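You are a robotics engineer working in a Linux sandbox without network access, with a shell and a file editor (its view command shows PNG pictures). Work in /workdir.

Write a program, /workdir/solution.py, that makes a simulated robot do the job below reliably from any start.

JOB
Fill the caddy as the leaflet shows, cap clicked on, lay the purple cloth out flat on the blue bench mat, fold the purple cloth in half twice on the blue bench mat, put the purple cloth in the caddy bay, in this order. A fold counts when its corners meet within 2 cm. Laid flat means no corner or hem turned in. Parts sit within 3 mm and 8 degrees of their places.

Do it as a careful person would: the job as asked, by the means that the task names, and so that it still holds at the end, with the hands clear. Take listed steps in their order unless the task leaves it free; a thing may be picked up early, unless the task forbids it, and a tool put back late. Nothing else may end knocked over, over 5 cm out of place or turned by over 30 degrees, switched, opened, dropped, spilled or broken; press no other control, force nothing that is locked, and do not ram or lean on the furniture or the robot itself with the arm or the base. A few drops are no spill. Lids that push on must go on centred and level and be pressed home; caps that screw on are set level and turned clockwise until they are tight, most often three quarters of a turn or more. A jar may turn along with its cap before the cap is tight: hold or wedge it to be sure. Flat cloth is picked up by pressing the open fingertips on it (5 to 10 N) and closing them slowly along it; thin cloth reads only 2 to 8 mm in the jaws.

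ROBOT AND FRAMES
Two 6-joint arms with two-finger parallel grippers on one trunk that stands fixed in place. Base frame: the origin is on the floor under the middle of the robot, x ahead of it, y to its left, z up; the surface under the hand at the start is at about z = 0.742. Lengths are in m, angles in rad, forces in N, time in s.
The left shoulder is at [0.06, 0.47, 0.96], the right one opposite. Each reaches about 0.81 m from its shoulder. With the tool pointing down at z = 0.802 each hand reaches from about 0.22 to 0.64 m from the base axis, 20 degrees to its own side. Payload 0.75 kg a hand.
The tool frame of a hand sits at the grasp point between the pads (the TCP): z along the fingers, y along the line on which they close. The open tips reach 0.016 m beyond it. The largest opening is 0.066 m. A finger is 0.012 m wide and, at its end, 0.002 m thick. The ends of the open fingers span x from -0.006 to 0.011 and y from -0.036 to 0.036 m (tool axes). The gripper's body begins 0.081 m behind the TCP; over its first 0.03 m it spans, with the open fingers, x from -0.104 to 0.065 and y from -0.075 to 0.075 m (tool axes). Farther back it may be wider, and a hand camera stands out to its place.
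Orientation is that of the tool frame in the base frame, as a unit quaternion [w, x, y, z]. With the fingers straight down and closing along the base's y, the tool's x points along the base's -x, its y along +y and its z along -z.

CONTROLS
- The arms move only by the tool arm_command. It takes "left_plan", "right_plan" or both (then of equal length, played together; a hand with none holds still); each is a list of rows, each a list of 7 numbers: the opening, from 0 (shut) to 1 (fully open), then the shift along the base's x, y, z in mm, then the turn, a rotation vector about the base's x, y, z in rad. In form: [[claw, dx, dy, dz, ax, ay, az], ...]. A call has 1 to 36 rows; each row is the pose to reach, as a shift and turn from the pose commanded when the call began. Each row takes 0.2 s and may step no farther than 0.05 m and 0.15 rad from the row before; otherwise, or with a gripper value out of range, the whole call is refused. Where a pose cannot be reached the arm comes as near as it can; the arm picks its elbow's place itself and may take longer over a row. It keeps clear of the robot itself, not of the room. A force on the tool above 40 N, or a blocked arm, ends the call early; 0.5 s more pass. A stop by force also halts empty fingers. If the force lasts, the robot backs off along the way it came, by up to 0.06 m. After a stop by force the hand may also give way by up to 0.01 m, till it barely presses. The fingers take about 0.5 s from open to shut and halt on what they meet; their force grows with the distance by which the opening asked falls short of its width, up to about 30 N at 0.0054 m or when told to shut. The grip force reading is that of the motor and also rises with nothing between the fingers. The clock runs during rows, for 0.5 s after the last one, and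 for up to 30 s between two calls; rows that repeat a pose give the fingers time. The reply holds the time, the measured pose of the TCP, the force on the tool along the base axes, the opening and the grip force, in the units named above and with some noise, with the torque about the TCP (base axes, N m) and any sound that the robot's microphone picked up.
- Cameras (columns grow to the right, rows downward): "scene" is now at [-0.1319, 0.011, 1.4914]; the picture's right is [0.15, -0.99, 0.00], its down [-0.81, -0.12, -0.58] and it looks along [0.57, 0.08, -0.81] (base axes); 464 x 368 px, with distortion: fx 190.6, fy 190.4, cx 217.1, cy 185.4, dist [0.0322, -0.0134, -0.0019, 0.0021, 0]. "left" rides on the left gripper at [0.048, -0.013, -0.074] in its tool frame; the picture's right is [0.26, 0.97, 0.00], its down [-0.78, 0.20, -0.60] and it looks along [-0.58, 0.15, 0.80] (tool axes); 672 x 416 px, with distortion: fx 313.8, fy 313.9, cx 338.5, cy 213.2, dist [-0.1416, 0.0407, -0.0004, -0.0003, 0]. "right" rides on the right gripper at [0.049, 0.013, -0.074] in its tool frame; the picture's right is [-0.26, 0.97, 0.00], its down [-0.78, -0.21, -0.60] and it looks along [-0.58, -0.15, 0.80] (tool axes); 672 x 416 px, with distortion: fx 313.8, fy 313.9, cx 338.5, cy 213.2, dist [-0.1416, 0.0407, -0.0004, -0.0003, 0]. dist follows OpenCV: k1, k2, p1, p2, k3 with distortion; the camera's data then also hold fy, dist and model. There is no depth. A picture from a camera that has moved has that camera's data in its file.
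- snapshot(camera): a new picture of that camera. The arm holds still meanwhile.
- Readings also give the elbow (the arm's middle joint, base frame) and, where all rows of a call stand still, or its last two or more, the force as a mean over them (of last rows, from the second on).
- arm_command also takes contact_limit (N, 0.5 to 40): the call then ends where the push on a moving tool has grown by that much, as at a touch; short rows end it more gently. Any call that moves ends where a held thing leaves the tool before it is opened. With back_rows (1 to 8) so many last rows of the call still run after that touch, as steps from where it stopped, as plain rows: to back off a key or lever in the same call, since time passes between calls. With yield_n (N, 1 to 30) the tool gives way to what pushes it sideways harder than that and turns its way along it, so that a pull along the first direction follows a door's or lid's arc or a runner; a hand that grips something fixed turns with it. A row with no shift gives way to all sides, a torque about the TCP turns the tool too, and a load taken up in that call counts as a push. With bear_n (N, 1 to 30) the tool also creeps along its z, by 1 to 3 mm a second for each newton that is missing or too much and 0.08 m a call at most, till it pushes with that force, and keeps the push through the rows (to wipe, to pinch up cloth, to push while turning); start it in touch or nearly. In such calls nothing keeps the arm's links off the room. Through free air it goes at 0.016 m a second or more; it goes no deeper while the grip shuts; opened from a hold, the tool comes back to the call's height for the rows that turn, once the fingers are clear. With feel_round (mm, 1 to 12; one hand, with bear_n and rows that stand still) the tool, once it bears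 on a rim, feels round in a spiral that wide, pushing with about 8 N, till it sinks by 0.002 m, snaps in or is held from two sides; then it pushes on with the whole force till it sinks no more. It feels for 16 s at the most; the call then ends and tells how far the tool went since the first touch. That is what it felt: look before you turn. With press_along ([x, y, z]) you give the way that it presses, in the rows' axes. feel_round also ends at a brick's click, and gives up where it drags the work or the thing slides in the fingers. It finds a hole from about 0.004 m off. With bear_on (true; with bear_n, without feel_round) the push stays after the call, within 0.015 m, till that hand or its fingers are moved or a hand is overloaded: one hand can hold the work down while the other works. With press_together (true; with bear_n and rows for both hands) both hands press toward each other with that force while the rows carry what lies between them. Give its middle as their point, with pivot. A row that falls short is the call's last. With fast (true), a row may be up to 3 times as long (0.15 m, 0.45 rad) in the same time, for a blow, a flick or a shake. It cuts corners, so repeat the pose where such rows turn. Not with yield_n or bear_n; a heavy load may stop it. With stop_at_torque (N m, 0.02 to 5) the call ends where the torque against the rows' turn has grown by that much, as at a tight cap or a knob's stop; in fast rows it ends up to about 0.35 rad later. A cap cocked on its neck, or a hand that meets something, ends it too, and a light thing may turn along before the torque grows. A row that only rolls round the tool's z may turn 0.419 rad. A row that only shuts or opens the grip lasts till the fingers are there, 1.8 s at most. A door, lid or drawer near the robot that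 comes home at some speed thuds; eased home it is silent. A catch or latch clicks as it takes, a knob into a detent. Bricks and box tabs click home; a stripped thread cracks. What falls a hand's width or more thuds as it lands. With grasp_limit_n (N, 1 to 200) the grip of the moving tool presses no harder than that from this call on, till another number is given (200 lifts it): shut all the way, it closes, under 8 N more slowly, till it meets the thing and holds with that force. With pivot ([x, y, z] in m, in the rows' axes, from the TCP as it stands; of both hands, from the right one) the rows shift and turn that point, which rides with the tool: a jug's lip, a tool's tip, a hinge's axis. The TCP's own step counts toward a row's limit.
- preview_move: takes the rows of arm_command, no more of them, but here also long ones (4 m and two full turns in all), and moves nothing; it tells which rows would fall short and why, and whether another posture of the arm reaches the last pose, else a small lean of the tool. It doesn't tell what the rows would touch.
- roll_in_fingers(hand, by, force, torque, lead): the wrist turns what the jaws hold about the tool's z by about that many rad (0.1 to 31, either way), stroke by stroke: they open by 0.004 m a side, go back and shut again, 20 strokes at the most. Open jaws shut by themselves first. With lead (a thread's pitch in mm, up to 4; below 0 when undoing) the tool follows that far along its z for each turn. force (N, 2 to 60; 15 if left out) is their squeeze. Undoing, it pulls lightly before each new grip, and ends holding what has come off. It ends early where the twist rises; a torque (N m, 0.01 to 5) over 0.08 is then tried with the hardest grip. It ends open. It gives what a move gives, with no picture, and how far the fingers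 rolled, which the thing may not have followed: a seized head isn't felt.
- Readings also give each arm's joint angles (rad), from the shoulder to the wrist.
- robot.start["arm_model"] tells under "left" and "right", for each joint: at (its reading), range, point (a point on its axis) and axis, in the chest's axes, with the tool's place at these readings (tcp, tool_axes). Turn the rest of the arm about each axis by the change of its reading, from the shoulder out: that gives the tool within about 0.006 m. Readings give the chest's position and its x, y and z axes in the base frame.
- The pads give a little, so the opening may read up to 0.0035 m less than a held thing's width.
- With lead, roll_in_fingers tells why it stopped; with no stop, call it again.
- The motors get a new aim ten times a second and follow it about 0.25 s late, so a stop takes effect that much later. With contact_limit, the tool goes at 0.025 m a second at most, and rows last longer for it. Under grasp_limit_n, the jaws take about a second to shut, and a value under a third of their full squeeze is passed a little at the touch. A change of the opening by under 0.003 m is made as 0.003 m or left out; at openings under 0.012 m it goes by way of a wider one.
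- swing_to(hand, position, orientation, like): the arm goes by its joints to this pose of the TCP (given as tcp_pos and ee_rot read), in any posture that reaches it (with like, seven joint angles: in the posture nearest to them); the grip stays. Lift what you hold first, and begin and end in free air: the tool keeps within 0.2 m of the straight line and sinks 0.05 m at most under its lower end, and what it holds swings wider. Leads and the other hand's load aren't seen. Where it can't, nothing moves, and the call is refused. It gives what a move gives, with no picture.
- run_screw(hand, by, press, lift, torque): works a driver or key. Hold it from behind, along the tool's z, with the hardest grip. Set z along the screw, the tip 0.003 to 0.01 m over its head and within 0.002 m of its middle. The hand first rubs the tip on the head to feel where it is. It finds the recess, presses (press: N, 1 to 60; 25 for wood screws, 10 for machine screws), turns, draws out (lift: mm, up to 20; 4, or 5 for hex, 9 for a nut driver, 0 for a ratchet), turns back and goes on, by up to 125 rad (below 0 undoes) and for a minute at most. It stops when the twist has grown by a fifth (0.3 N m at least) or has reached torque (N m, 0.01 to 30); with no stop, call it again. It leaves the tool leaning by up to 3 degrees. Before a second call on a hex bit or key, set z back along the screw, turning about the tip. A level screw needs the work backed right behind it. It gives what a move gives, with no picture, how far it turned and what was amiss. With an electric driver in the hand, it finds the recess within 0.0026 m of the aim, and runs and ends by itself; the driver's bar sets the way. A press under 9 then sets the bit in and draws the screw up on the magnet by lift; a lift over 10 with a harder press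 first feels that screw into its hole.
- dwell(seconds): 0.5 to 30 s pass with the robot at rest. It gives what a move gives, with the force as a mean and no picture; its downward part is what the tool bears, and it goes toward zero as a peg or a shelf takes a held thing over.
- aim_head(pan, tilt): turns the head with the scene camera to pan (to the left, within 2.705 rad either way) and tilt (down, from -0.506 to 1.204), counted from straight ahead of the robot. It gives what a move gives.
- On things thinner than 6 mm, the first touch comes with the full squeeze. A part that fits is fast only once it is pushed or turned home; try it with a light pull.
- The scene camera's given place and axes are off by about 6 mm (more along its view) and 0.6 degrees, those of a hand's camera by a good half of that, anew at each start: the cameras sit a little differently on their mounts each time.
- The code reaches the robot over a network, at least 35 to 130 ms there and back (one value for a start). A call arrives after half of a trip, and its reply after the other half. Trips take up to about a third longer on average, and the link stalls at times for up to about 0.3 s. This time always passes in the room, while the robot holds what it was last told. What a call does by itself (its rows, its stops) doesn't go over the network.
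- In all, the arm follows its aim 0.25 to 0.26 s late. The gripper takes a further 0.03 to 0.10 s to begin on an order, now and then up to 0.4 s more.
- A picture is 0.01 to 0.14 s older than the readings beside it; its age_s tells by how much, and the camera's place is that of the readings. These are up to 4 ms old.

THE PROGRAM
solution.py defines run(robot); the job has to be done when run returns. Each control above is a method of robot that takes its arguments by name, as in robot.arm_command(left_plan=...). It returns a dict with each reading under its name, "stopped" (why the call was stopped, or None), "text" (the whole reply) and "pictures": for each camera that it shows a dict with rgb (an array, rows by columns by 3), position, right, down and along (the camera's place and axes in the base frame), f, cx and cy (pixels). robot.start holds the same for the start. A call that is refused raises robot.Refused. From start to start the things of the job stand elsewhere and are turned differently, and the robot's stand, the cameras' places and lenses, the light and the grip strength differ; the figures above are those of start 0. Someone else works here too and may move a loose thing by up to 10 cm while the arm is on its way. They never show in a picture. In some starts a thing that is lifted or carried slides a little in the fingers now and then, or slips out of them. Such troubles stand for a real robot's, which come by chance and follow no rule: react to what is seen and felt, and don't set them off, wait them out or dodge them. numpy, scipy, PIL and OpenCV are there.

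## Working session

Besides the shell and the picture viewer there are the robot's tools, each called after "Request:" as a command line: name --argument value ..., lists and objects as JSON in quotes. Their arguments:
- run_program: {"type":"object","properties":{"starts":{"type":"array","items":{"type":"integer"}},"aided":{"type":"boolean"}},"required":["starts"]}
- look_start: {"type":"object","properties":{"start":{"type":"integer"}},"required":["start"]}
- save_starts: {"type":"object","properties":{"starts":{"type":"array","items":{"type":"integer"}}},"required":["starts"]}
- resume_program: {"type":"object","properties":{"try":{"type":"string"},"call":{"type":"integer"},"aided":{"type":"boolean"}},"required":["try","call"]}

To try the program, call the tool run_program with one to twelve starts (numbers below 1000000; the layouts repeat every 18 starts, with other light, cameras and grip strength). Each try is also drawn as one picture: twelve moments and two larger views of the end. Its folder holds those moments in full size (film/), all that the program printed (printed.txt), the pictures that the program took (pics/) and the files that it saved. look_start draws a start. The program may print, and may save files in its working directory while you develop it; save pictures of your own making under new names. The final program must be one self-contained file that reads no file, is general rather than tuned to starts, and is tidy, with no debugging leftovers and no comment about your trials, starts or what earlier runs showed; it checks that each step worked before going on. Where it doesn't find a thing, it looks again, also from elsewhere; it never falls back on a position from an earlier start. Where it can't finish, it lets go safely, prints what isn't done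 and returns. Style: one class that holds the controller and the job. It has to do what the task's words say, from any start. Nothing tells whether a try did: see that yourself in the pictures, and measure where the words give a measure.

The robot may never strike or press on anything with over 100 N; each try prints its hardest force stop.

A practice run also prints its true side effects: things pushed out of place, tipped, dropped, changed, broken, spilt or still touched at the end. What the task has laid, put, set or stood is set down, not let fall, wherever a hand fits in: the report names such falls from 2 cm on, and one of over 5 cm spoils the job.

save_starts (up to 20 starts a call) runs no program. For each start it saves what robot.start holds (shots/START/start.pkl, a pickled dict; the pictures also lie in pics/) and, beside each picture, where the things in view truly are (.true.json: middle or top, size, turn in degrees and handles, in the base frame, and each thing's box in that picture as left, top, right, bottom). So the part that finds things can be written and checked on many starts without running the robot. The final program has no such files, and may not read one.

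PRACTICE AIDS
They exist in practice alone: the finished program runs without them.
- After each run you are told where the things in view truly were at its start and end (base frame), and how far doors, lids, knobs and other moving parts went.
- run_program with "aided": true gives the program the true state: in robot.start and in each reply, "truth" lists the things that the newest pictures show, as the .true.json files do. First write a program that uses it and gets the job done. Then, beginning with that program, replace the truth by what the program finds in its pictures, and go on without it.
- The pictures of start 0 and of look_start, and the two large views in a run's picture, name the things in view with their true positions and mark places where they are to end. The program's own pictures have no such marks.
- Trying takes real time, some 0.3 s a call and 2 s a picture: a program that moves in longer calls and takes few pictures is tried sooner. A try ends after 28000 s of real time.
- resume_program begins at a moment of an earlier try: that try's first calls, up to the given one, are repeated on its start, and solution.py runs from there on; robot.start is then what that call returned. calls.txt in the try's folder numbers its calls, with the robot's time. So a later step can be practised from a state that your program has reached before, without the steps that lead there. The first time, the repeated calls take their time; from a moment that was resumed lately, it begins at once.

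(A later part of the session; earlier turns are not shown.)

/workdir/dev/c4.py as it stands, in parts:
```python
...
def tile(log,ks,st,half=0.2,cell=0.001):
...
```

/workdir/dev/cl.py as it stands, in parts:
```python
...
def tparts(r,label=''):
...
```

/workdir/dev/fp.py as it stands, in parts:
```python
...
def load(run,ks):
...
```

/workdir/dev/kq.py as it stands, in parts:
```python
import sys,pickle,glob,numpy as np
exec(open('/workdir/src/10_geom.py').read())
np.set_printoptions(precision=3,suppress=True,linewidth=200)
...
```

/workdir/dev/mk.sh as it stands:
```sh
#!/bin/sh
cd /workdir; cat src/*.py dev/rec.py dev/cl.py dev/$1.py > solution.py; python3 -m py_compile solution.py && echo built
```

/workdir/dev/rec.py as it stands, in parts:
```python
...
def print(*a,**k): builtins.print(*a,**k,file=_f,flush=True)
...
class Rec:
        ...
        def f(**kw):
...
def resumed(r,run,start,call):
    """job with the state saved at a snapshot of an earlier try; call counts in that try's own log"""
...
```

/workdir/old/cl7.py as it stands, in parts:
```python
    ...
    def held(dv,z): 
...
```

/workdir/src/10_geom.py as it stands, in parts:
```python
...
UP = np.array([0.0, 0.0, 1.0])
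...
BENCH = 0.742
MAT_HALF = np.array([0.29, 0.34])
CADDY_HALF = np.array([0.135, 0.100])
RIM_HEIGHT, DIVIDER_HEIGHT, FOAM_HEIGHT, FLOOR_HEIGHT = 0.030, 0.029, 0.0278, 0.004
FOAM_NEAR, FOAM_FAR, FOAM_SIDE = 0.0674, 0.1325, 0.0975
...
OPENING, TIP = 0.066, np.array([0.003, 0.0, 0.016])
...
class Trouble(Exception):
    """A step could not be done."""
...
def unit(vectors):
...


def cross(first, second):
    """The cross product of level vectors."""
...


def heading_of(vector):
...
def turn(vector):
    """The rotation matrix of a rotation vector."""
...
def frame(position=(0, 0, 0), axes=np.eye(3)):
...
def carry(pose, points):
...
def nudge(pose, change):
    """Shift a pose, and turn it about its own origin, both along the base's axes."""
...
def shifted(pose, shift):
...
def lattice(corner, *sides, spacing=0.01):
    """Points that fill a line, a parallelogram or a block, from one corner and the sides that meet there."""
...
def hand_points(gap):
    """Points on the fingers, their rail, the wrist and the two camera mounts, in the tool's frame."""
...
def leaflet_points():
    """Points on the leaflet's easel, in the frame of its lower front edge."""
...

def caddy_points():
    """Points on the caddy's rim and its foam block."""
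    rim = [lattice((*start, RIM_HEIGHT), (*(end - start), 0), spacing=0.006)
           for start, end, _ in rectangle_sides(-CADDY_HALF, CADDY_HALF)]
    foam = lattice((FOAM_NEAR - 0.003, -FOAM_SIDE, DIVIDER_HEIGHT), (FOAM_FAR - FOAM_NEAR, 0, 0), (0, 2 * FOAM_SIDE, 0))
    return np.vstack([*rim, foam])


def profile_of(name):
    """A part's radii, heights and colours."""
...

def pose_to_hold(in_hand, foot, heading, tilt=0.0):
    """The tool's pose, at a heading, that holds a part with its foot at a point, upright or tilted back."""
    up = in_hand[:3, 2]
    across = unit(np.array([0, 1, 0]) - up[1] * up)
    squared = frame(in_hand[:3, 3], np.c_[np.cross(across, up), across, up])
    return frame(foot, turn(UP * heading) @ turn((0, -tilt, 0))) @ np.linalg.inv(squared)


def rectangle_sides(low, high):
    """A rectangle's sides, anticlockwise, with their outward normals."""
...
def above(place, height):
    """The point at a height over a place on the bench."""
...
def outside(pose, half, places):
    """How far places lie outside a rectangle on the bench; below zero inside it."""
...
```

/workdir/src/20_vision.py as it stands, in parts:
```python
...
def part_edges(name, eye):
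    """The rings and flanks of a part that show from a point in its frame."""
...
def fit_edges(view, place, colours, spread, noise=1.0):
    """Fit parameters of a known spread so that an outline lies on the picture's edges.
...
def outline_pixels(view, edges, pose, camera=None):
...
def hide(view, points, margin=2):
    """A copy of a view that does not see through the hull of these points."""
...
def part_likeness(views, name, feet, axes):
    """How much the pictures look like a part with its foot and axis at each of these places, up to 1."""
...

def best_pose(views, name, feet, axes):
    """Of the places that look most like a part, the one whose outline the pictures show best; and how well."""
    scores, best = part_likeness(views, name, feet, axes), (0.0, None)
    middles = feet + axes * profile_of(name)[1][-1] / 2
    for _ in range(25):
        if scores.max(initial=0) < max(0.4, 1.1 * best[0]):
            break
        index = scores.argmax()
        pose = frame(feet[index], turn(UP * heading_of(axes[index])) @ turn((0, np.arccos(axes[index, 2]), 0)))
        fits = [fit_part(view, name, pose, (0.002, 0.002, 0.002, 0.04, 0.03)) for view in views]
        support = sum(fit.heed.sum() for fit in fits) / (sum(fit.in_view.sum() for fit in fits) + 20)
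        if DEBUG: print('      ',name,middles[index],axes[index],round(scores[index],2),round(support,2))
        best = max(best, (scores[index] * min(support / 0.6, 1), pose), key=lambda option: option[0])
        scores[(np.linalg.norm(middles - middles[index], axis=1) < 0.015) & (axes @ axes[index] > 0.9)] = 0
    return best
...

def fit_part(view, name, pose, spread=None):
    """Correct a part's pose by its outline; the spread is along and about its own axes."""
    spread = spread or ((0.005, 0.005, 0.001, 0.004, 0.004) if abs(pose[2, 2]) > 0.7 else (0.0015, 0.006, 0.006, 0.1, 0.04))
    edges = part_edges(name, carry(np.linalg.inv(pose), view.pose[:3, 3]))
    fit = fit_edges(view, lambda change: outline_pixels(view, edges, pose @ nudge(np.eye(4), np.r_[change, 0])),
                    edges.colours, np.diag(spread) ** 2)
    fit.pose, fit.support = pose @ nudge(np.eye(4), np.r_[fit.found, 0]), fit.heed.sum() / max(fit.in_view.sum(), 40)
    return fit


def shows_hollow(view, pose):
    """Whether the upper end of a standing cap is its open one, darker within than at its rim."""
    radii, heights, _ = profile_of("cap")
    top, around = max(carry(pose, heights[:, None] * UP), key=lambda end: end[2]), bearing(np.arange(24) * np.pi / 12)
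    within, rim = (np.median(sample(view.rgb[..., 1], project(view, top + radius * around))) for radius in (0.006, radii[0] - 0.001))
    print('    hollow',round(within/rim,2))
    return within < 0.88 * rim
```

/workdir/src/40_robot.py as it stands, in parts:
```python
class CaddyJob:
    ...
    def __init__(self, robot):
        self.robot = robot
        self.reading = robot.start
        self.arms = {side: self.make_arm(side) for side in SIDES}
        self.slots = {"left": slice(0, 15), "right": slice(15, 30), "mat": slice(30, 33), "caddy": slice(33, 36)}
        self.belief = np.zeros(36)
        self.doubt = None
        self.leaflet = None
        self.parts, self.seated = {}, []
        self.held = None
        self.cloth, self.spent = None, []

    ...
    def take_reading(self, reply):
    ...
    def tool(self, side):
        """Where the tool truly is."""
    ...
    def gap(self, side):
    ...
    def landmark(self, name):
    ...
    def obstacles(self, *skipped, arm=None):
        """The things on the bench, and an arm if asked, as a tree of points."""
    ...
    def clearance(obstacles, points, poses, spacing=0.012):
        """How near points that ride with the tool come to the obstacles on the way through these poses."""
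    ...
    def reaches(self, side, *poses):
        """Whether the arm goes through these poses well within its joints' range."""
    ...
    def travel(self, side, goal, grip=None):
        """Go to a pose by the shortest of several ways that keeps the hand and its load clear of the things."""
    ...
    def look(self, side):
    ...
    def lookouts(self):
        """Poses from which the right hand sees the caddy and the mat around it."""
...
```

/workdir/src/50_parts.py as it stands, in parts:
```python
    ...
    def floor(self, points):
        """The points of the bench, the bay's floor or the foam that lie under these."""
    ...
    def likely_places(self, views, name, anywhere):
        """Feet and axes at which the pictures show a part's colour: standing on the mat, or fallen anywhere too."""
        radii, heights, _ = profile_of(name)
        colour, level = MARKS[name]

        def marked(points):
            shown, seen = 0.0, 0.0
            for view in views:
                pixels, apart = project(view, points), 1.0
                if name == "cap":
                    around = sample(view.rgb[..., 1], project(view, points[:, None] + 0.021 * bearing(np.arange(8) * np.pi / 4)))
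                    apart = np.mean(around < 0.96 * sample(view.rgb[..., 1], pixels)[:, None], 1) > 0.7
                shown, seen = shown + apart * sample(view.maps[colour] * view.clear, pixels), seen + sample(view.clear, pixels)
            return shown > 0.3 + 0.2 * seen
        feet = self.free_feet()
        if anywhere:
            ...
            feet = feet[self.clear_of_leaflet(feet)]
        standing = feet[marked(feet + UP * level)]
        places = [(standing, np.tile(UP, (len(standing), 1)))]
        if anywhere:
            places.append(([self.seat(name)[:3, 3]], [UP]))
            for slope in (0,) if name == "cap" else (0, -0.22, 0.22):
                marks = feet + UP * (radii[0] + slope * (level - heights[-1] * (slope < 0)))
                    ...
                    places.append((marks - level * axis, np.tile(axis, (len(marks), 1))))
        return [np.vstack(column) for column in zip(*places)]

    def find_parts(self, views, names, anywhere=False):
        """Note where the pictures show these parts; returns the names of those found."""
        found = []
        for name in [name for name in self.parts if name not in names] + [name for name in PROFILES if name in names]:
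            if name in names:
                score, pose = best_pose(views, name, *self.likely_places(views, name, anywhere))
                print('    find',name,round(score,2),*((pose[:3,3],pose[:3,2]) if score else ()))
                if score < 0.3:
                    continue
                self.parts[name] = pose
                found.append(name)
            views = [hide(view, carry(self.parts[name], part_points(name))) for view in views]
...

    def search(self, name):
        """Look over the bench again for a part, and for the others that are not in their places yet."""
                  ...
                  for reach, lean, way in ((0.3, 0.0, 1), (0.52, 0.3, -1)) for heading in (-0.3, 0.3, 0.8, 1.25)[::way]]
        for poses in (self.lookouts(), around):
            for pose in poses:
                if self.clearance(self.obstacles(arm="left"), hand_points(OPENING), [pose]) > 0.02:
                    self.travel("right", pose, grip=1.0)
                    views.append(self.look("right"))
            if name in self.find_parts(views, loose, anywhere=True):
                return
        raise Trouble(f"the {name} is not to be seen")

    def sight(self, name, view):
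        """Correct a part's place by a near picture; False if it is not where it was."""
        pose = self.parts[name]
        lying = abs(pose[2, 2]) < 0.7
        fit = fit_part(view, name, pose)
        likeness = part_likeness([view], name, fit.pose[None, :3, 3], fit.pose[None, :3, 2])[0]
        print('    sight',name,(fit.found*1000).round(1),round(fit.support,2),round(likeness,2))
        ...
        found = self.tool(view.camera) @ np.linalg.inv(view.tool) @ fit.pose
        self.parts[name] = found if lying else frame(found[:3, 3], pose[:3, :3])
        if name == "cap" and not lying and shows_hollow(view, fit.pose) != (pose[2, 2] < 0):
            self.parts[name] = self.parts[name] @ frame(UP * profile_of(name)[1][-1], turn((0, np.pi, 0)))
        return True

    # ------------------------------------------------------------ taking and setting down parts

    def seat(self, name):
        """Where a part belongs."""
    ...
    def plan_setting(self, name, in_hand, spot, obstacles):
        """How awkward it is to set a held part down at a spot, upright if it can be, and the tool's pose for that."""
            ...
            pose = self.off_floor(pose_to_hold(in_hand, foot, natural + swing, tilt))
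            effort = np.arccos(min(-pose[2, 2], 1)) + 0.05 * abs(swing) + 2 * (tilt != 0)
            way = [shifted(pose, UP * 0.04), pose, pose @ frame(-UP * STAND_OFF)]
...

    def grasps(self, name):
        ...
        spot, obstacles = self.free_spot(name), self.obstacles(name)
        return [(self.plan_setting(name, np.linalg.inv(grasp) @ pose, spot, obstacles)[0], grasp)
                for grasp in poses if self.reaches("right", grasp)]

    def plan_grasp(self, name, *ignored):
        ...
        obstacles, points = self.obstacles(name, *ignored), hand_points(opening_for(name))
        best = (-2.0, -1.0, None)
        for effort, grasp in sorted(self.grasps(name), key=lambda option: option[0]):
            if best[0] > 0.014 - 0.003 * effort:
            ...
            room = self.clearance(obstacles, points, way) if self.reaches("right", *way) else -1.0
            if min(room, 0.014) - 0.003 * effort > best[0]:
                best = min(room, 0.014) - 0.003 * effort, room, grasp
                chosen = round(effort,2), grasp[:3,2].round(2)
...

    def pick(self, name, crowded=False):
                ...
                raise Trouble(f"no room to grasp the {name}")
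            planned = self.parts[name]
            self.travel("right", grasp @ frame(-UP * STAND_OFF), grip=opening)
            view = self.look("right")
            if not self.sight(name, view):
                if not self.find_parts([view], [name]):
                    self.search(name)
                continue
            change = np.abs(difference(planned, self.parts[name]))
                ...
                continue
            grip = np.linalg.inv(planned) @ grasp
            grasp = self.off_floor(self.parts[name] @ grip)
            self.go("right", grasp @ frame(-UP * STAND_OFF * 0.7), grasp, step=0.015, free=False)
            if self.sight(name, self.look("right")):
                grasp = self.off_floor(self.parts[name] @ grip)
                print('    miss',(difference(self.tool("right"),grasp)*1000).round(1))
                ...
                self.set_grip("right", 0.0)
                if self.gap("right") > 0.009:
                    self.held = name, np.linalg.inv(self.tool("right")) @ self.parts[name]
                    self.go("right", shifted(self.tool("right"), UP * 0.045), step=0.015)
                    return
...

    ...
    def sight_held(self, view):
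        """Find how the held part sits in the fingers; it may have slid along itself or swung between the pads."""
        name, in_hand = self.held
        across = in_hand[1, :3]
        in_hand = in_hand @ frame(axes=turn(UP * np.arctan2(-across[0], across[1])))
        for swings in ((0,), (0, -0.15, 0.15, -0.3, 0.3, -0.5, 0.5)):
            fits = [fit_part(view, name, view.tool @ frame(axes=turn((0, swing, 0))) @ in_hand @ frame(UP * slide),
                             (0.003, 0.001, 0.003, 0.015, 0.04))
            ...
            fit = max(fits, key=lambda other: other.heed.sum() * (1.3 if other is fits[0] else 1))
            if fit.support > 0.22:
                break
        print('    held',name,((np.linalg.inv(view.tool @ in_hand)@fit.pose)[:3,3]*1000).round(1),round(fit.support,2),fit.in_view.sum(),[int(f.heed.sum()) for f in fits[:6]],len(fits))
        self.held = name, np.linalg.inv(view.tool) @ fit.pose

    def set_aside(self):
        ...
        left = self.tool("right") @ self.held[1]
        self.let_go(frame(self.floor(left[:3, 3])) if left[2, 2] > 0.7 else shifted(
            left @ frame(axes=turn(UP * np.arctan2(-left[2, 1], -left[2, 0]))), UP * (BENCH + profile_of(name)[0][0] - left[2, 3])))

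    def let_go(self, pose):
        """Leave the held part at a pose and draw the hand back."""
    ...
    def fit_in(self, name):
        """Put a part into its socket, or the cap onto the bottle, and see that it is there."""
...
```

View /workdir/pics/a.png

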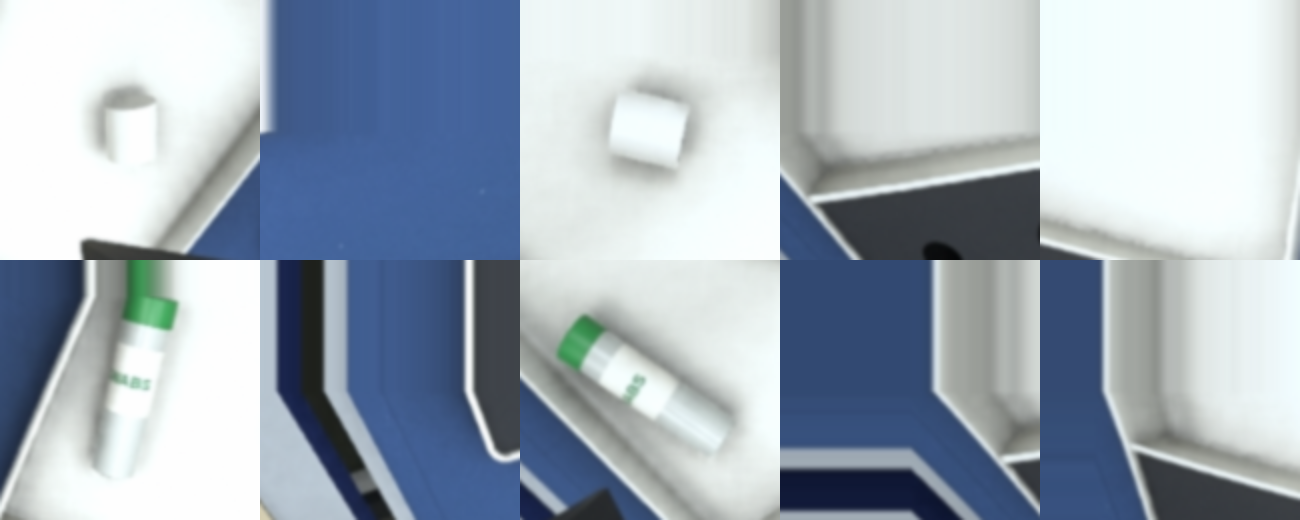

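```bash
cd /workdir; python3 - <<'E'
p='/workdir/src/20_vision.py'; s=open(p).read()
a=s.index('def best_pose'); b=s.index('def fit_part')
s=s[:a]+s[b:]
a=s.index('def fit_part'); b=s.index('def shows_hollow')
s=s[:a]+'''def fit_part(view, name, poses, spread):
    """The best fit of a part's outline from several poses, the likeliest first; the spread is along and about its own axes."""
    fits = []
    for pose in poses:
        edges = part_edges(name, carry(np.linalg.inv(pose), view.pose[:3, 3]))
        fit = fit_edges(view, lambda change: outline_pixels(view, edges, pose @ nudge(np.eye(4), np.r_[change, 0])),
                        edges.colours, np.diag(spread) ** 2)
        fit.pose, fit.support = pose @ nudge(np.eye(4), np.r_[fit.found, 0]), fit.heed.sum() / max(fit.in_view.sum(), 40)
        fits.append(fit)
    return max(fits, key=lambda fit: fit.heed.sum() * (1.25 if fit is fits[0] else 1))


'''+s[b:]
open(p,'w').write(s)
p='/workdir/src/10_geom.py'; s=open(p).read()
s=s.replace('''def caddy_points():
    """Points on the caddy's rim and its foam block."""
    rim = [lattice((*start, RIM_HEIGHT), (*(end - start), 0), spacing=0.006)
           for start, end, _ in rectangle_sides(-CADDY_HALF, CADDY_HALF)]
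    foam = lattice((FOAM_NEAR - 0.003, -FOAM_SIDE, DIVIDER_HEIGHT), (FOAM_FAR - FOAM_NEAR, 0, 0), (0, 2 * FOAM_SIDE, 0))
    return np.vstack([*rim, foam])
''','''def caddy_walls():
    """Points on each of the caddy's four walls and on its divider."""
    ends = [side[:2] for side in rectangle_sides(0.001 - CADDY_HALF, CADDY_HALF - 0.001)]
    ends.append(np.array([(FOAM_NEAR - 0.002, -FOAM_SIDE), (FOAM_NEAR - 0.002, FOAM_SIDE)]))
    return [lattice((*start, RIM_HEIGHT), (*(end - start), 0), -UP * RIM_HEIGHT, spacing=0.006) for start, end in ends]


def caddy_points():
    """Points on the caddy's walls and its foam block."""
    foam = lattice((FOAM_NEAR, -FOAM_SIDE, FOAM_HEIGHT), (FOAM_FAR - FOAM_NEAR, 0, 0), (0, 2 * FOAM_SIDE, 0))
    return np.vstack([*caddy_walls(), foam])
''')
open(p,'w').write(s)
p='/workdir/src/50_parts.py'; s=open(p).read()
a=s.index("                score, pose = best_pose"); b=s.index("                found.append(name)")
s=s[:a]+'''                shown = views
                for wall in caddy_walls() if anywhere and name in ("cap", "tube") else ():
                    shown = [hide(view, carry(self.landmark("caddy"), wall)) for view in shown]
                feet, axes = self.likely_places(shown, name, anywhere)
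                scores = part_likeness(shown, name, feet, axes) - 0.3 * np.abs(axes[:, 2]) * (axes[:, 2] < 0.9)
                scores -= 0.2 * (outside(self.landmark("mat"), MAT_HALF, feet[:, :2]) > 0) * (name == "cap")
                print('    find',name,len(feet),scores.max(initial=0).round(2),*((feet[scores.argmax()],axes[scores.argmax()]) if len(feet) else ()))
                if scores.max(initial=0) < 0.5:
                    continue
                foot, axis = feet[scores.argmax()], axes[scores.argmax()]
                self.parts[name] = frame(foot, turn(UP * heading_of(axis)) @ turn((0, np.arccos(axis[2]), 0)))
'''+s[b:]
s=s.replace('''        standing = feet[marked(feet + UP * level)]
        places = [(standing, np.tile(UP, (len(standing), 1)))]
        if anywhere:
            places.append(([self.seat(name)[:3, 3]], [UP]))
''','''        standing = feet[marked(feet + UP * level)]
        places = [(standing, np.tile(UP, (len(standing), 1)))]
        if anywhere:
''')
s=s.replace('''        return [np.vstack(column) for column in zip(*places)]
''','''        feet, axes = (np.vstack(column) for column in zip(*places))
        cores = feet[:, None] + axes[:, None] * np.arange(0.006, heights[-1] - 0.005, 0.008)[:, None]
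        room = cKDTree(carry(self.landmark("caddy"), caddy_points())).query(cores, distance_upper_bound=0.02)[0].min(1, initial=1)
        feet, axes = feet[room > 0.6 * radii[0]], axes[room > 0.6 * radii[0]]
        return (np.vstack([feet, self.seat(name)[:3, 3]]), np.vstack([axes, UP])) if anywhere else (feet, axes)
''')
s=s.replace('''        for poses in (self.lookouts(), around):
            for pose in poses:
                if self.clearance(self.obstacles(arm="left"), hand_points(OPENING), [pose]) > 0.02:
                    self.travel("right", pose, grip=1.0)
                    views.append(self.look("right"))
            if name in self.find_parts(views, loose, anywhere=True):
                return
        raise Trouble(f"the {name} is not to be seen")
''','''        for pose in around + self.lookouts():
            if self.clearance(self.obstacles(arm="left"), hand_points(OPENING), [pose]) > 0.02:
                self.travel("right", pose, grip=1.0)
                views.append(self.look("right"))
        if name not in self.find_parts(views, loose, anywhere=True):
            raise Trouble(f"the {name} is not to be seen")
''')
s=s.replace('''        fit = fit_part(view, name, pose)
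''','''        if lying:
            middle = frame(UP * profile_of(name)[1][-1] / 2)
            swings = (0, 0.4, -0.4, 0.8, -0.8, 1.2, -1.2, 1.6) if name == "cap" else (0, 0.15, -0.15)
            fit = fit_part(view, name, [pose @ middle @ frame(axes=turn((swing, 0, 0))) @ np.linalg.inv(middle) for swing in swings],
                           (0.0015, 0.005, 0.005, 0.1, 0.04))
        else:
            fit = fit_part(view, name, [pose], (0.005, 0.005, 0.001, 0.004, 0.004))
''')
a=s.index("            fits = [fit_part(view, name, view.tool"); b=s.index("            if fit.support > 0.22:")
s=s[:a]+'''            starts = [view.tool @ frame(axes=turn((0, swing, 0))) @ in_hand @ frame(UP * slide)
                      for swing in swings for slide in (0, 0.007, -0.007, -0.014, -0.021, -0.028)]
            fit = fit_part(view, name, starts, (0.003, 0.001, 0.003, 0.015, 0.04))
'''+s[b:]
s=s.replace(",[int(f.heed.sum()) for f in fits[:6]],len(fits))",",len(starts))")
open(p,'w').write(s)
E
python3 dev/fp.py 091_start117 091_start120 2>&1| cut -c1-100; grep -c '^  #' runs/091_start117/log.txt; tail -3 runs/091_start117/calls.txt; tail -2 runs/091_start120/calls.txt;  cat dev/e52.py | head -8
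```

```text
<string>:1120: RuntimeWarning: invalid value encountered in arccos
    find bottle 6630 0.67 [ 0.323 -0.107  0.757] [-0.631 -0.776  0.   ]
    find tube 7956 0.67 [ 0.342 -0.392  0.757] [-0.972 -0.236  0.   ]
    find brush 1998 0.31 [ 0.565 -0.706  0.75 ] [-0.37   0.929  0.   ]
    find cap 13887 0.78 [ 0.592 -0.29   0.754] [1. 0. 0.]
6.147175550460815
bottle centre [ 0.292 -0.145  0.757]
    grasp bottle 0.013 2.08 [-0. -0. -1.]
1.0
tube centre [ 0.301 -0.401  0.757]
    grasp tube 0.002 2.18 [-0.1  -0.02 -1.  ]
0.9
cap centre [ 0.606 -0.29   0.754]
    sight cap [0. 0. 0. 0. 0.] 0.0 0.0
    grasp cap 0.002 2.38 [ 0.3  -0.   -0.96]
1.0
    find bottle 6234 0.72 [ 0.384 -0.288  0.761] [-0.162 -0.987  0.   ]
    find tube 8924 0.58 [ 0.887 -0.166  0.753] [-0.933 -0.36   0.   ]
    find brush 4135 0.66 [ 0.375 -0.378  0.777] [-0.965  0.147 -0.215]
    find cap 17278 0.84 [ 0.366 -0.141  0.754] [-0.857  0.516  0.   ]
7.6688196659088135
bottle centre [ 0.376 -0.337  0.761]
    grasp bottle 0.003 1.1 [ 0.08  0.47 -0.88]
4.4
tube centre [ 0.848 -0.181  0.753]
    grasp tube -1.0
0.1
brush centre [ 0.325 -0.371  0.765]
    grasp brush 0.005 2.1 [ 0.2  -0.03 -0.98]
2.5
cap centre [ 0.354 -0.134  0.754]
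    sight cap [-0.1  0.4 -6.3 14.1 -3.6] 0.19 0.48
    grasp cap 0.012 0.83 [ 0.61 -0.38 -0.7 ]
4.0
71
69 171.0 s snapshot
70 175.1 s arm_command
71 175.1 s snapshot
63 169.7 s arm_command
64 169.8 s snapshot
def main(r):
    job=resumed(r,RUN,1,RES); job.take_reading(r.start); job.park('right')
    for end,gap in SITES:
        C=truec(job)[:,:2]; along=unit(C[[0,3]].mean(0)-C[[1,2]].mean(0)); across=-leftward(along)
        if end=='near': place,inward,cs=C[[1,2]].mean(0)+0.02*across,along,(1,2)
        elif end=='far': place,inward,cs=C[[0,3]].mean(0)+0.02*across,-along,(0,3)
        else: place,inward,cs=C[[1,2]].mean(0)*(1-end)+C[[0,3]].mean(0)*end,across,(1,2,0,3)
        t=job.handiest({'left':job.touches('left',place+(gap/2-OVERHANG)*inward,heading_of(inward)-np.pi/2,gap/2*inward,gap)})['left']
```

```bash
cd /workdir; python3 - <<'E'
p='/workdir/src/50_parts.py'; s=open(p).read()
s=s.replace('''        found = []
        for name in [name''','''        found = []
        if anywhere:
            views = [hide(view, carry(self.leaflet, leaflet_points()[::7]), 5) for view in views]
        for name in [name''')
s=s.replace('''                print('    find',name''','''                for place in self.mistaken:
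                    scores -= 0.3 * (np.linalg.norm(feet - place, axis=1) < 0.035)
                print('    find',name''')
a=s.index('        pose = self.parts[name]\n        lying ='); b=s.index('        likeness = part_likeness([view]')
s=s[:a]+'''        pose, middle, fits = self.parts[name], frame(UP * profile_of(name)[1][-1] / 2), []
        lying = abs(pose[2, 2]) < 0.7
        if name == "cap" or not lying:
            start = frame(self.floor((pose @ middle)[:3, 3])) if lying else pose
            fits.append(fit_part(view, name, [start], (0.005, 0.005, 0.001, 0.004, 0.004)))
        if name == "cap" or lying:
            start = pose @ middle @ frame(axes=turn((0, 0 if lying else np.pi / 2, 0)))
            swings = (0, 0.4, -0.4, 0.8, -0.8, 1.2, -1.2, 1.6) if name == "cap" else (0, 0.15, -0.15)
            fits.append(fit_part(view, name, [start @ frame(axes=turn((swing, 0, 0))) @ np.linalg.inv(middle) for swing in swings],
                                 (0.0015, 0.005, 0.005, 0.1, 0.04)))
        fit = max(fits, key=lambda other: other.support)
'''+s[b:]
a=s.index('        self.parts[name] = found if lying'); b=s.index('        return True\n\n    # ------------------------------------------------------------ taking')
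s=s[:a]+'''        if abs(found[2, 2]) > 0.7:
            inverted = name == "cap" and shows_hollow(view, fit.pose)
            found = frame((found @ middle)[:3, 3], turn((0, np.pi * inverted, 0))) @ np.linalg.inv(middle)
        self.parts[name] = found
'''+s[b:]
s=s.replace('''                if not self.find_parts([view], [name]):
                    self.search(name)
''','''                self.mistaken += [planned[:3, 3]] * (planned[2, 2] < 0.7)
                if not self.find_parts([view], [name]):
                    self.search(name)
''')
s=s.replace('''        return [(self.plan_setting(name, np.linalg.inv(grasp) @ pose, spot, obstacles)[0], grasp)
                for grasp in poses if self.reaches("right", grasp)]
''','''        options = [(self.plan_setting(name, np.linalg.inv(grasp) @ pose, spot, obstacles)[0], grasp)
                   for grasp in poses if self.reaches("right", grasp)]
        return [(effort + 60 * abs(aside), grasp @ frame((0, aside, 0)))
                for effort, grasp in options for aside in (0, 0.007, -0.007, 0.015, -0.015)]
''')
s=s.replace('''        best = (-2.0, -1.0, None)
        for effort, grasp''','''        firm, best = self.obstacles(name, "caddy", *ignored), (-2.0, -1.0, None)
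        for effort, grasp''')
s=s.replace('''            if min(room, 0.014) - 0.003 * effort > best[0]:
''','''            if -1 < room < 0.005 and self.parts[name][2, 2] < 0.7:
                wedged = [(firm, points), (obstacles, points[points[:, 2] < -0.03]), (obstacles, points[points[:, 2] > 0.012])]
                room = min(0.005, *(self.clearance(*pair, way, 0.004) for pair in wedged)) - 0.001
            if min(room, 0.014) - 0.003 * effort > best[0]:
''')
s=s.replace("np.arccos(axis[2])","np.arccos(min(axis[2], 1))").replace("np.arccos(min(-pose[2, 2], 1))","np.arccos(np.clip(-pose[2, 2], -1, 1))")
s=s.replace('''            grip = np.linalg.inv(planned) @ grasp
''','''            grip = np.linalg.inv(planned) @ grasp
''')
s=s.replace('''            if self.sight(name, self.look("right")):
                grasp = self.off_floor''','''            planned = self.parts[name]
            if self.sight(name, self.look("right")) and self.parts[name][:3, 2] @ planned[:3, 2] > 0.9:
                grasp = self.off_floor''')
s=s.replace('''                if self.gap("right") > 0.009:
                    self.held = name, np.linalg.inv(self.tool("right")) @ self.parts[name]
''','''                if -0.006 < self.gap("right") - 2 * profile_of(name)[0][0] < 0.0005:
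                    in_hand = np.linalg.inv(self.tool("right")) @ self.parts[name]
                    self.held = name, centred(in_hand)
''')
open(p,'w').write(s)
p='/workdir/src/10_geom.py'; s=open(p).read()
s=s.replace('''def pose_to_hold(in_hand, foot, heading, tilt=0.0):
    """The tool's pose, at a heading, that holds a part with its foot at a point, upright or tilted back."""
    up = in_hand[:3, 2]
    across = unit(np.array([0, 1, 0]) - up[1] * up)
    squared = frame(in_hand[:3, 3], np.c_[np.cross(across, up), across, up])
    return frame(foot, turn(UP * heading) @ turn((0, -tilt, 0))) @ np.linalg.inv(squared)
''','''def squared(in_hand):
    """A part's frame in the hand, turned about its axis so that its y runs from pad to pad."""
    up = in_hand[:3, 2]
    across = unit(np.array([0, 1, 0]) - up[1] * up)
    return frame(in_hand[:3, 3], np.c_[np.cross(across, up), across, up])


def centred(in_hand):
    """A part's frame in the hand once the pads have pushed it into their middle."""
    return squared(frame(in_hand[:3, 3] * (1, 0, 1), np.outer(unit(in_hand[:3, 2] * (1, 0, 1)), UP)))


def pose_to_hold(in_hand, foot, heading, tilt=0.0):
    """The tool's pose, at a heading, that holds a part with its foot at a point, upright or tilted back."""
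    return frame(foot, turn(UP * heading) @ turn((0, -tilt, 0))) @ np.linalg.inv(squared(in_hand))
''')
open(p,'w').write(s)
p='/workdir/src/50_parts.py'; s=open(p).read()
s=s.replace('''        name, in_hand = self.held
        across = in_hand[1, :3]
        in_hand = in_hand @ frame(axes=turn(UP * np.arctan2(-across[0], across[1])))
''','''        name, in_hand = self.held[0], squared(self.held[1])
''')
s=s.replace("(0.003, 0.001, 0.003, 0.015, 0.04))\n            if fit","(0.003, 0.0015, 0.003, 0.015, 0.04))\n            if fit")
s=s.replace('''        self.let_go(frame(self.floor(left[:3, 3])) if left[2, 2] > 0.7 else shifted(
            left @ frame(axes=turn(UP * np.arctan2(-left[2, 1], -left[2, 0]))), UP * (BENCH + profile_of(name)[0][0] - left[2, 3])))
''','''        lying = left[2, 2] < 0.7
        self.let_go(frame(above(left[:2, 3], lying * profile_of(name)[0][0]),
                          turn(UP * heading_of(left[:2, 2])) @ turn((0, lying * np.pi / 2, 0))))
''')
s=s.replace('''            found = frame((found @ middle)[:3, 3], turn((0, np.pi * inverted, 0))) @ np.linalg.inv(middle)
''','''            axes = pose[:3, :3] if pose[2, 2] * (1 - 2 * inverted) > 0.7 else turn((0, np.pi * inverted, 0))
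            found = frame((found @ middle)[:3, 3], axes) @ np.linalg.inv(middle)
''')
open(p,'w').write(s)
p='/workdir/src/40_robot.py'; s=open(p).read()
s=s.replace("self.parts, self.seated = {}, []","self.parts, self.seated, self.mistaken = {}, [], []")
open(p,'w').write(s)
E
sed -i 's/job.__dict__.update(pickle.loads(log\[k\]\[2\]\[.state.\]))$/job.mistaken=[]; job.__dict__.update(pickle.loads(log[k][2]["state"]))/' dev/fp.py
python3 dev/fp.py 091_start117 091_start120 2>&1| cut -c1-100 | grep -v '^[0-9]'
cat > dev/e54.py <<'E'
def main(r):
    s={9:117,12:120}[int(np.argmin([abs(np.array(r.start['right_tcp_pos'])-next(x[2] for x in pickle.load(open(f'/workdir/runs/091_start{k}/log.pkl','rb'))[::-1] if 'right_tcp_pos' in x[2])['right_tcp_pos']).sum() for k in (117,120)]))*3+9]
    job=resumed(r,91,s,{117:71,120:64}[s]); job.take_reading(r.start); job.mistaken=[]
    for n in ('bottle','cap','tube','brush'):
        print('ACT',n)
        try: job.fit_in(n)
        except Trouble as e: print('TROUBLE',e)
        tparts(r,n)
E
sed -i 's/        return (np.vstack(\[feet, self.seat(name)\[:3, 3\]\]), np.vstack(\[axes, UP\])) if anywhere else (feet, axes)/        if anywhere and (name != "cap" or "bottle" in self.seated):\n            return np.vstack([feet, self.seat(name)[:3, 3]]), np.vstack([axes, UP])\n        return feet, axes/' src/50_parts.py; sh dev/mk.sh e54
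```

```text
    find bottle 6630 0.67 [ 0.323 -0.107  0.757] [-0.631 -0.776  0.   ]
    find tube 6290 0.67 [ 0.342 -0.392  0.757] [-0.972 -0.236  0.   ]
    find brush 1998 0.31 [ 0.565 -0.706  0.75 ] [-0.37   0.929  0.   ]
    find cap 10517 0.72 [ 0.293 -0.314  0.758] [-0.487  0.873  0.   ]
bottle centre [ 0.292 -0.145  0.757]
    grasp bottle 0.013 2.08 [-0. -0. -1.]
tube centre [ 0.301 -0.401  0.757]
    grasp tube 0.01 3.28 [-0.29 -0.07 -0.96]
cap centre [ 0.286 -0.302  0.758]
    sight cap [0. 0. 0. 0. 0.] 0.0 0.0
    grasp cap 0.016 2.18 [ 0.05 -0.09 -1.  ]
    find bottle 6234 0.72 [ 0.384 -0.288  0.761] [-0.162 -0.987  0.   ]
    find tube 7552 0.46 [ 0.251 -0.173  0.753] [0.711 0.703 0.   ]
    find brush 4135 0.66 [ 0.375 -0.378  0.777] [-0.965  0.147 -0.215]
    find cap 13797 0.84 [ 0.366 -0.141  0.754] [-0.857  0.516  0.   ]
bottle centre [ 0.376 -0.337  0.761]
    grasp bottle 0.002 1.0 [ 0.09  0.56 -0.83]
brush centre [ 0.325 -0.371  0.765]
    grasp brush 0.017 3.0 [ 0.2  -0.03 -0.98]
cap centre [ 0.354 -0.134  0.754]
    sight cap [-0.7 -0.6  0.  -0.  -0.1] 0.77 0.76
    hollow 0.49
    grasp cap 0.001 2.9 [ 0.31 -0.6  -0.73]
built
```

Request:
resume_program --try "091_start117" --call 70 --aided true

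```text
start 117: the program ran to its end; ended at 522 s after 172 calls; force stops 0; side effects: none; picture: runs/092_start117/film.png
truly, at the start (base frame, m): screen cleaner bottle middle [0.522, -0.335, 0.791], turned -36.0 degrees; swab tube middle [0.415, -0.062, 0.784], turned 108.0 degrees; dust brush middle [0.638, -0.372, 0.793], turned -108.0 degrees; spray cap middle [0.471, -0.143, 0.756], turned 44.0 degrees; purple cloth middle [0.378, 0.302, 0.758], its own corners [[0.41, 0.368, 0.745], [0.345, 0.301, 0.741], [0.339, 0.184, 0.743], [0.489, 0.315, 0.741]], 26% lying open; blue bench mat top [0.455, -0.15, 0.742], turned -90.0 degrees; caddy bay top [0.301, -0.335, 0.746], turned -90.0 degrees; cleaning caddy middle [0.335, -0.335, 0.757], turned -90.0 degrees; leaflet middle [0.72, -0.133, 0.875], turned -91.0 degrees
truly, at the end (base frame, m): screen cleaner bottle middle [0.261, -0.094, 0.757], turned -116.0 degrees; swab tube middle [0.435, -0.335, 0.788], turned -149.0 degrees; dust brush middle [0.323, 0.184, 0.75], turned -106.0 degrees; spray cap middle [0.29, -0.301, 0.759], turned 128.0 degrees; purple cloth middle [0.378, 0.302, 0.758], its own corners [[0.41, 0.368, 0.745], [0.345, 0.301, 0.741], [0.337, 0.185, 0.743], [0.489, 0.315, 0.741]], 25% lying open; blue bench mat top [0.455, -0.15, 0.742], turned -90.0 degrees; caddy bay top [0.301, -0.337, 0.746], turned -89.0 degrees; cleaning caddy middle [0.335, -0.336, 0.757], turned -89.0 degrees; red scrap tray middle [0.38, 0.57, 0.754], turned -90.0 degrees; leaflet middle [0.72, -0.133, 0.875], turned -91.0 degrees; slim battery middle [0.53, -0.665, 0.756], turned -90.0 degrees; grey bumper middle [0.314, 0.795, 0.771], turned -90.0 degrees; phone bezel middle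 [0.38, 0.795, 0.77], turned -90.0 degrees; cracked display middle [0.38, 0.795, 0.768], turned -90.0 degrees; back cover middle [0.385, -0.755, 0.748], turned -95.0 degrees; rugged phone body middle [0.38, 0.795, 0.763], turned -90.0 degrees
```

```bash
cd /workdir; grep -v '^  #' runs/092*/log.txt | grep -v 'look\|step\|off\|miss\|dip\|down\|File' | cut -c1-150 | head -70
```

```text
ACT bottle
    find bottle 11858 0.85 [ 0.3173 -0.1021  0.757 ] [-0.5247 -0.8513  0.    ]
    find tube 6458 0.71 [ 0.3388 -0.3779  0.757 ] [-0.9329 -0.3601  0.    ]
    find brush 5621 0.78 [0.3628 0.1697 0.75  ] [-0.9606  0.2779  0.    ]
    find cap 11207 0.7 [0.176  0.1802 0.7545] [0.7109 0.7033 0.    ]
    grasp bottle 0.013 2.08 [-0. -0. -1.]
    sight bottle [ 0.9  1.4 -1.  37.3  2.7] 0.54 0.75
    sight bottle [  0.5  -0.3  -0.7   1.9 -16.4] 0.42 0.76
    held bottle [-0.1 -0.2 -0.2] 0.36 152 6
    grasp bottle 0.013 2.08 [-0.  0. -1.]
    sight bottle [ 1.1  3.2 -0.4 -3.  -1.3] 0.54 0.77
    sight bottle [  1.9  -0.8   0.5   1.7 -13.2] 0.39 0.72
    held bottle [-0.4  1.3 -0.5] 0.37 150 6
    grasp bottle 0.013 2.08 [-0.  0. -1.]
    sight bottle [ 0.8 -0.1 -0.6 -5.1  1.3] 0.55 0.77
    sight bottle [  1.8  -0.7   0.3   1.8 -16.6] 0.4 0.71
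    held bottle [-0.1 -0.  -0.4] 0.36 161 6
    grasp bottle 0.013 2.08 [-0.  0. -1.]
    sight bottle [ 1.1  1.4 -0.2 -3.   0.5] 0.55 0.77
    sight bottle [  1.4  -0.8   0.7   3.6 -16.1] 0.39 0.72
    held bottle [ 0.  -1.4 -0.3] 0.31 154 6
    grasp bottle 0.013 2.08 [-0.  0. -1.]
    sight bottle [1.1 0.3 0.3 0.7 0.5] 0.54 0.77
    sight bottle [  1.5  -0.5   0.6   0.6 -13.9] 0.41 0.72
    held bottle [-0.3  1.4 -0.9] 0.37 152 6
    grasp bottle 0.013 2.08 [-0.  0. -1.]
    sight bottle [ 0.9  0.3 -1.  -2.4  2.1] 0.53 0.77
    sight bottle [  1.6  -0.2   0.3   0.6 -15.1] 0.41 0.71
    held bottle [-0.   0.2 -0.5] 0.37 152 6
    grasp bottle 0.013 2.08 [-0.  0. -1.]
    sight bottle [ 1.3  1.9 -0.5 -2.9 -2.7] 0.55 0.77
    sight bottle [  1.   -0.3   0.3   2.3 -11.7] 0.43 0.72
    held bottle [-0.  -0.7 -0.1] 0.36 160 6
    grasp bottle 0.013 2.08 [-0.  0. -1.]
    sight bottle [ 1.2 -2.4 -0.7 -1.8 -1.9] 0.57 0.77
    sight bottle [  1.2  -0.4   0.1   0.5 -11.7] 0.4 0.71
    held bottle [-0.2  0.5 -0.5] 0.39 148 6
    grasp bottle 0.013 2.08 [-0.  0. -1.]
    sight bottle [ 1.3 -1.9 -0.6 -3.9 -3.5] 0.51 0.77
    sight bottle [  1.3  -0.2   0.5   4.8 -10.5] 0.38 0.71
    held bottle [-0.2  0.8 -0.4] 0.38 149 6
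TROUBLE the bottle does not go into its place
TRUE bottle caddy [0.335, -0.335] -90.0 bel [ 328. -333.    5.] bottle [-174, 181, 15] t90 tube [-124, -63, 16] t89 brush [-112, 579, 8] t90 cap [-144
ACT cap
    grasp cap -0.08 3.78 [ 0.51  0.5  -0.7 ]
    grasp cap -0.08 3.78 [ 0.51  0.5  -0.7 ]
TROUBLE no room to grasp the cap
TRUE cap caddy [0.335, -0.335] -90.0 bel [ 328. -333.    5.] bottle [-174, 181, 15] t90 tube [-124, -63, 16] t89 brush [-112, 579, 8] t90 cap [-144, -
ACT tube
    grasp tube 0.015 2.98 [-0. -0. -1.]
    sight tube [  0.6   9.   -3.1 106.7  11.5] 0.51 0.59
    sight tube [  0.3  -1.3   0.8   9.3 -30. ] 0.33 0.61
    held tube [ 0.5 -0.5 -0.7] 0.47 120 6
    grasp tube 0.012 0.85 [ 0.48 -0.53 -0.7 ]
    sight tube [  1.5   0.2  -0.7 -13.6   8.9] 0.5 0.75
    sight tube [  0.9   0.6   0.1   5.3 -15.5] 0.42 0.66
    held tube [-0.4 -0.2 -0. ] 0.43 65 6
    grasp tube 0.03 0.0 [ 0.11  0.1  -0.99]
    sight tube [ 0.1  0.2 -0.9 -0.7  0.6] 0.59 0.76
    sight tube [ 0.6 -0.1 -0.3 -0.6 -0.5] 0.45 0.76
    fitting tube 0.014 0.0
    held tube [ 0.4 -0.2  0.5] 0.47 84 6
    held tube [ 0.1 -0.  -0.6] 0.46 85 6
    held tube [-0.2  0.1 -0.1] 0.32 86 6
    held tube [-0.4  0.  -0.1] 0.28 87 6
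    sight tube [ 1.3  0.4 -0.3 -1.3  0.7] 0.5 0.5
TRUE tube caddy [0.335, -0.336] -89.0 bel [ 327. -334.   17.] bottle [-170, 183, 15] t90 tube [0, -1, 46] t0 brush [-103, 580, 8] t90 cap [-144, -24, 
ACT brush
    grasp brush -1.0
    grasp brush -1.0
```

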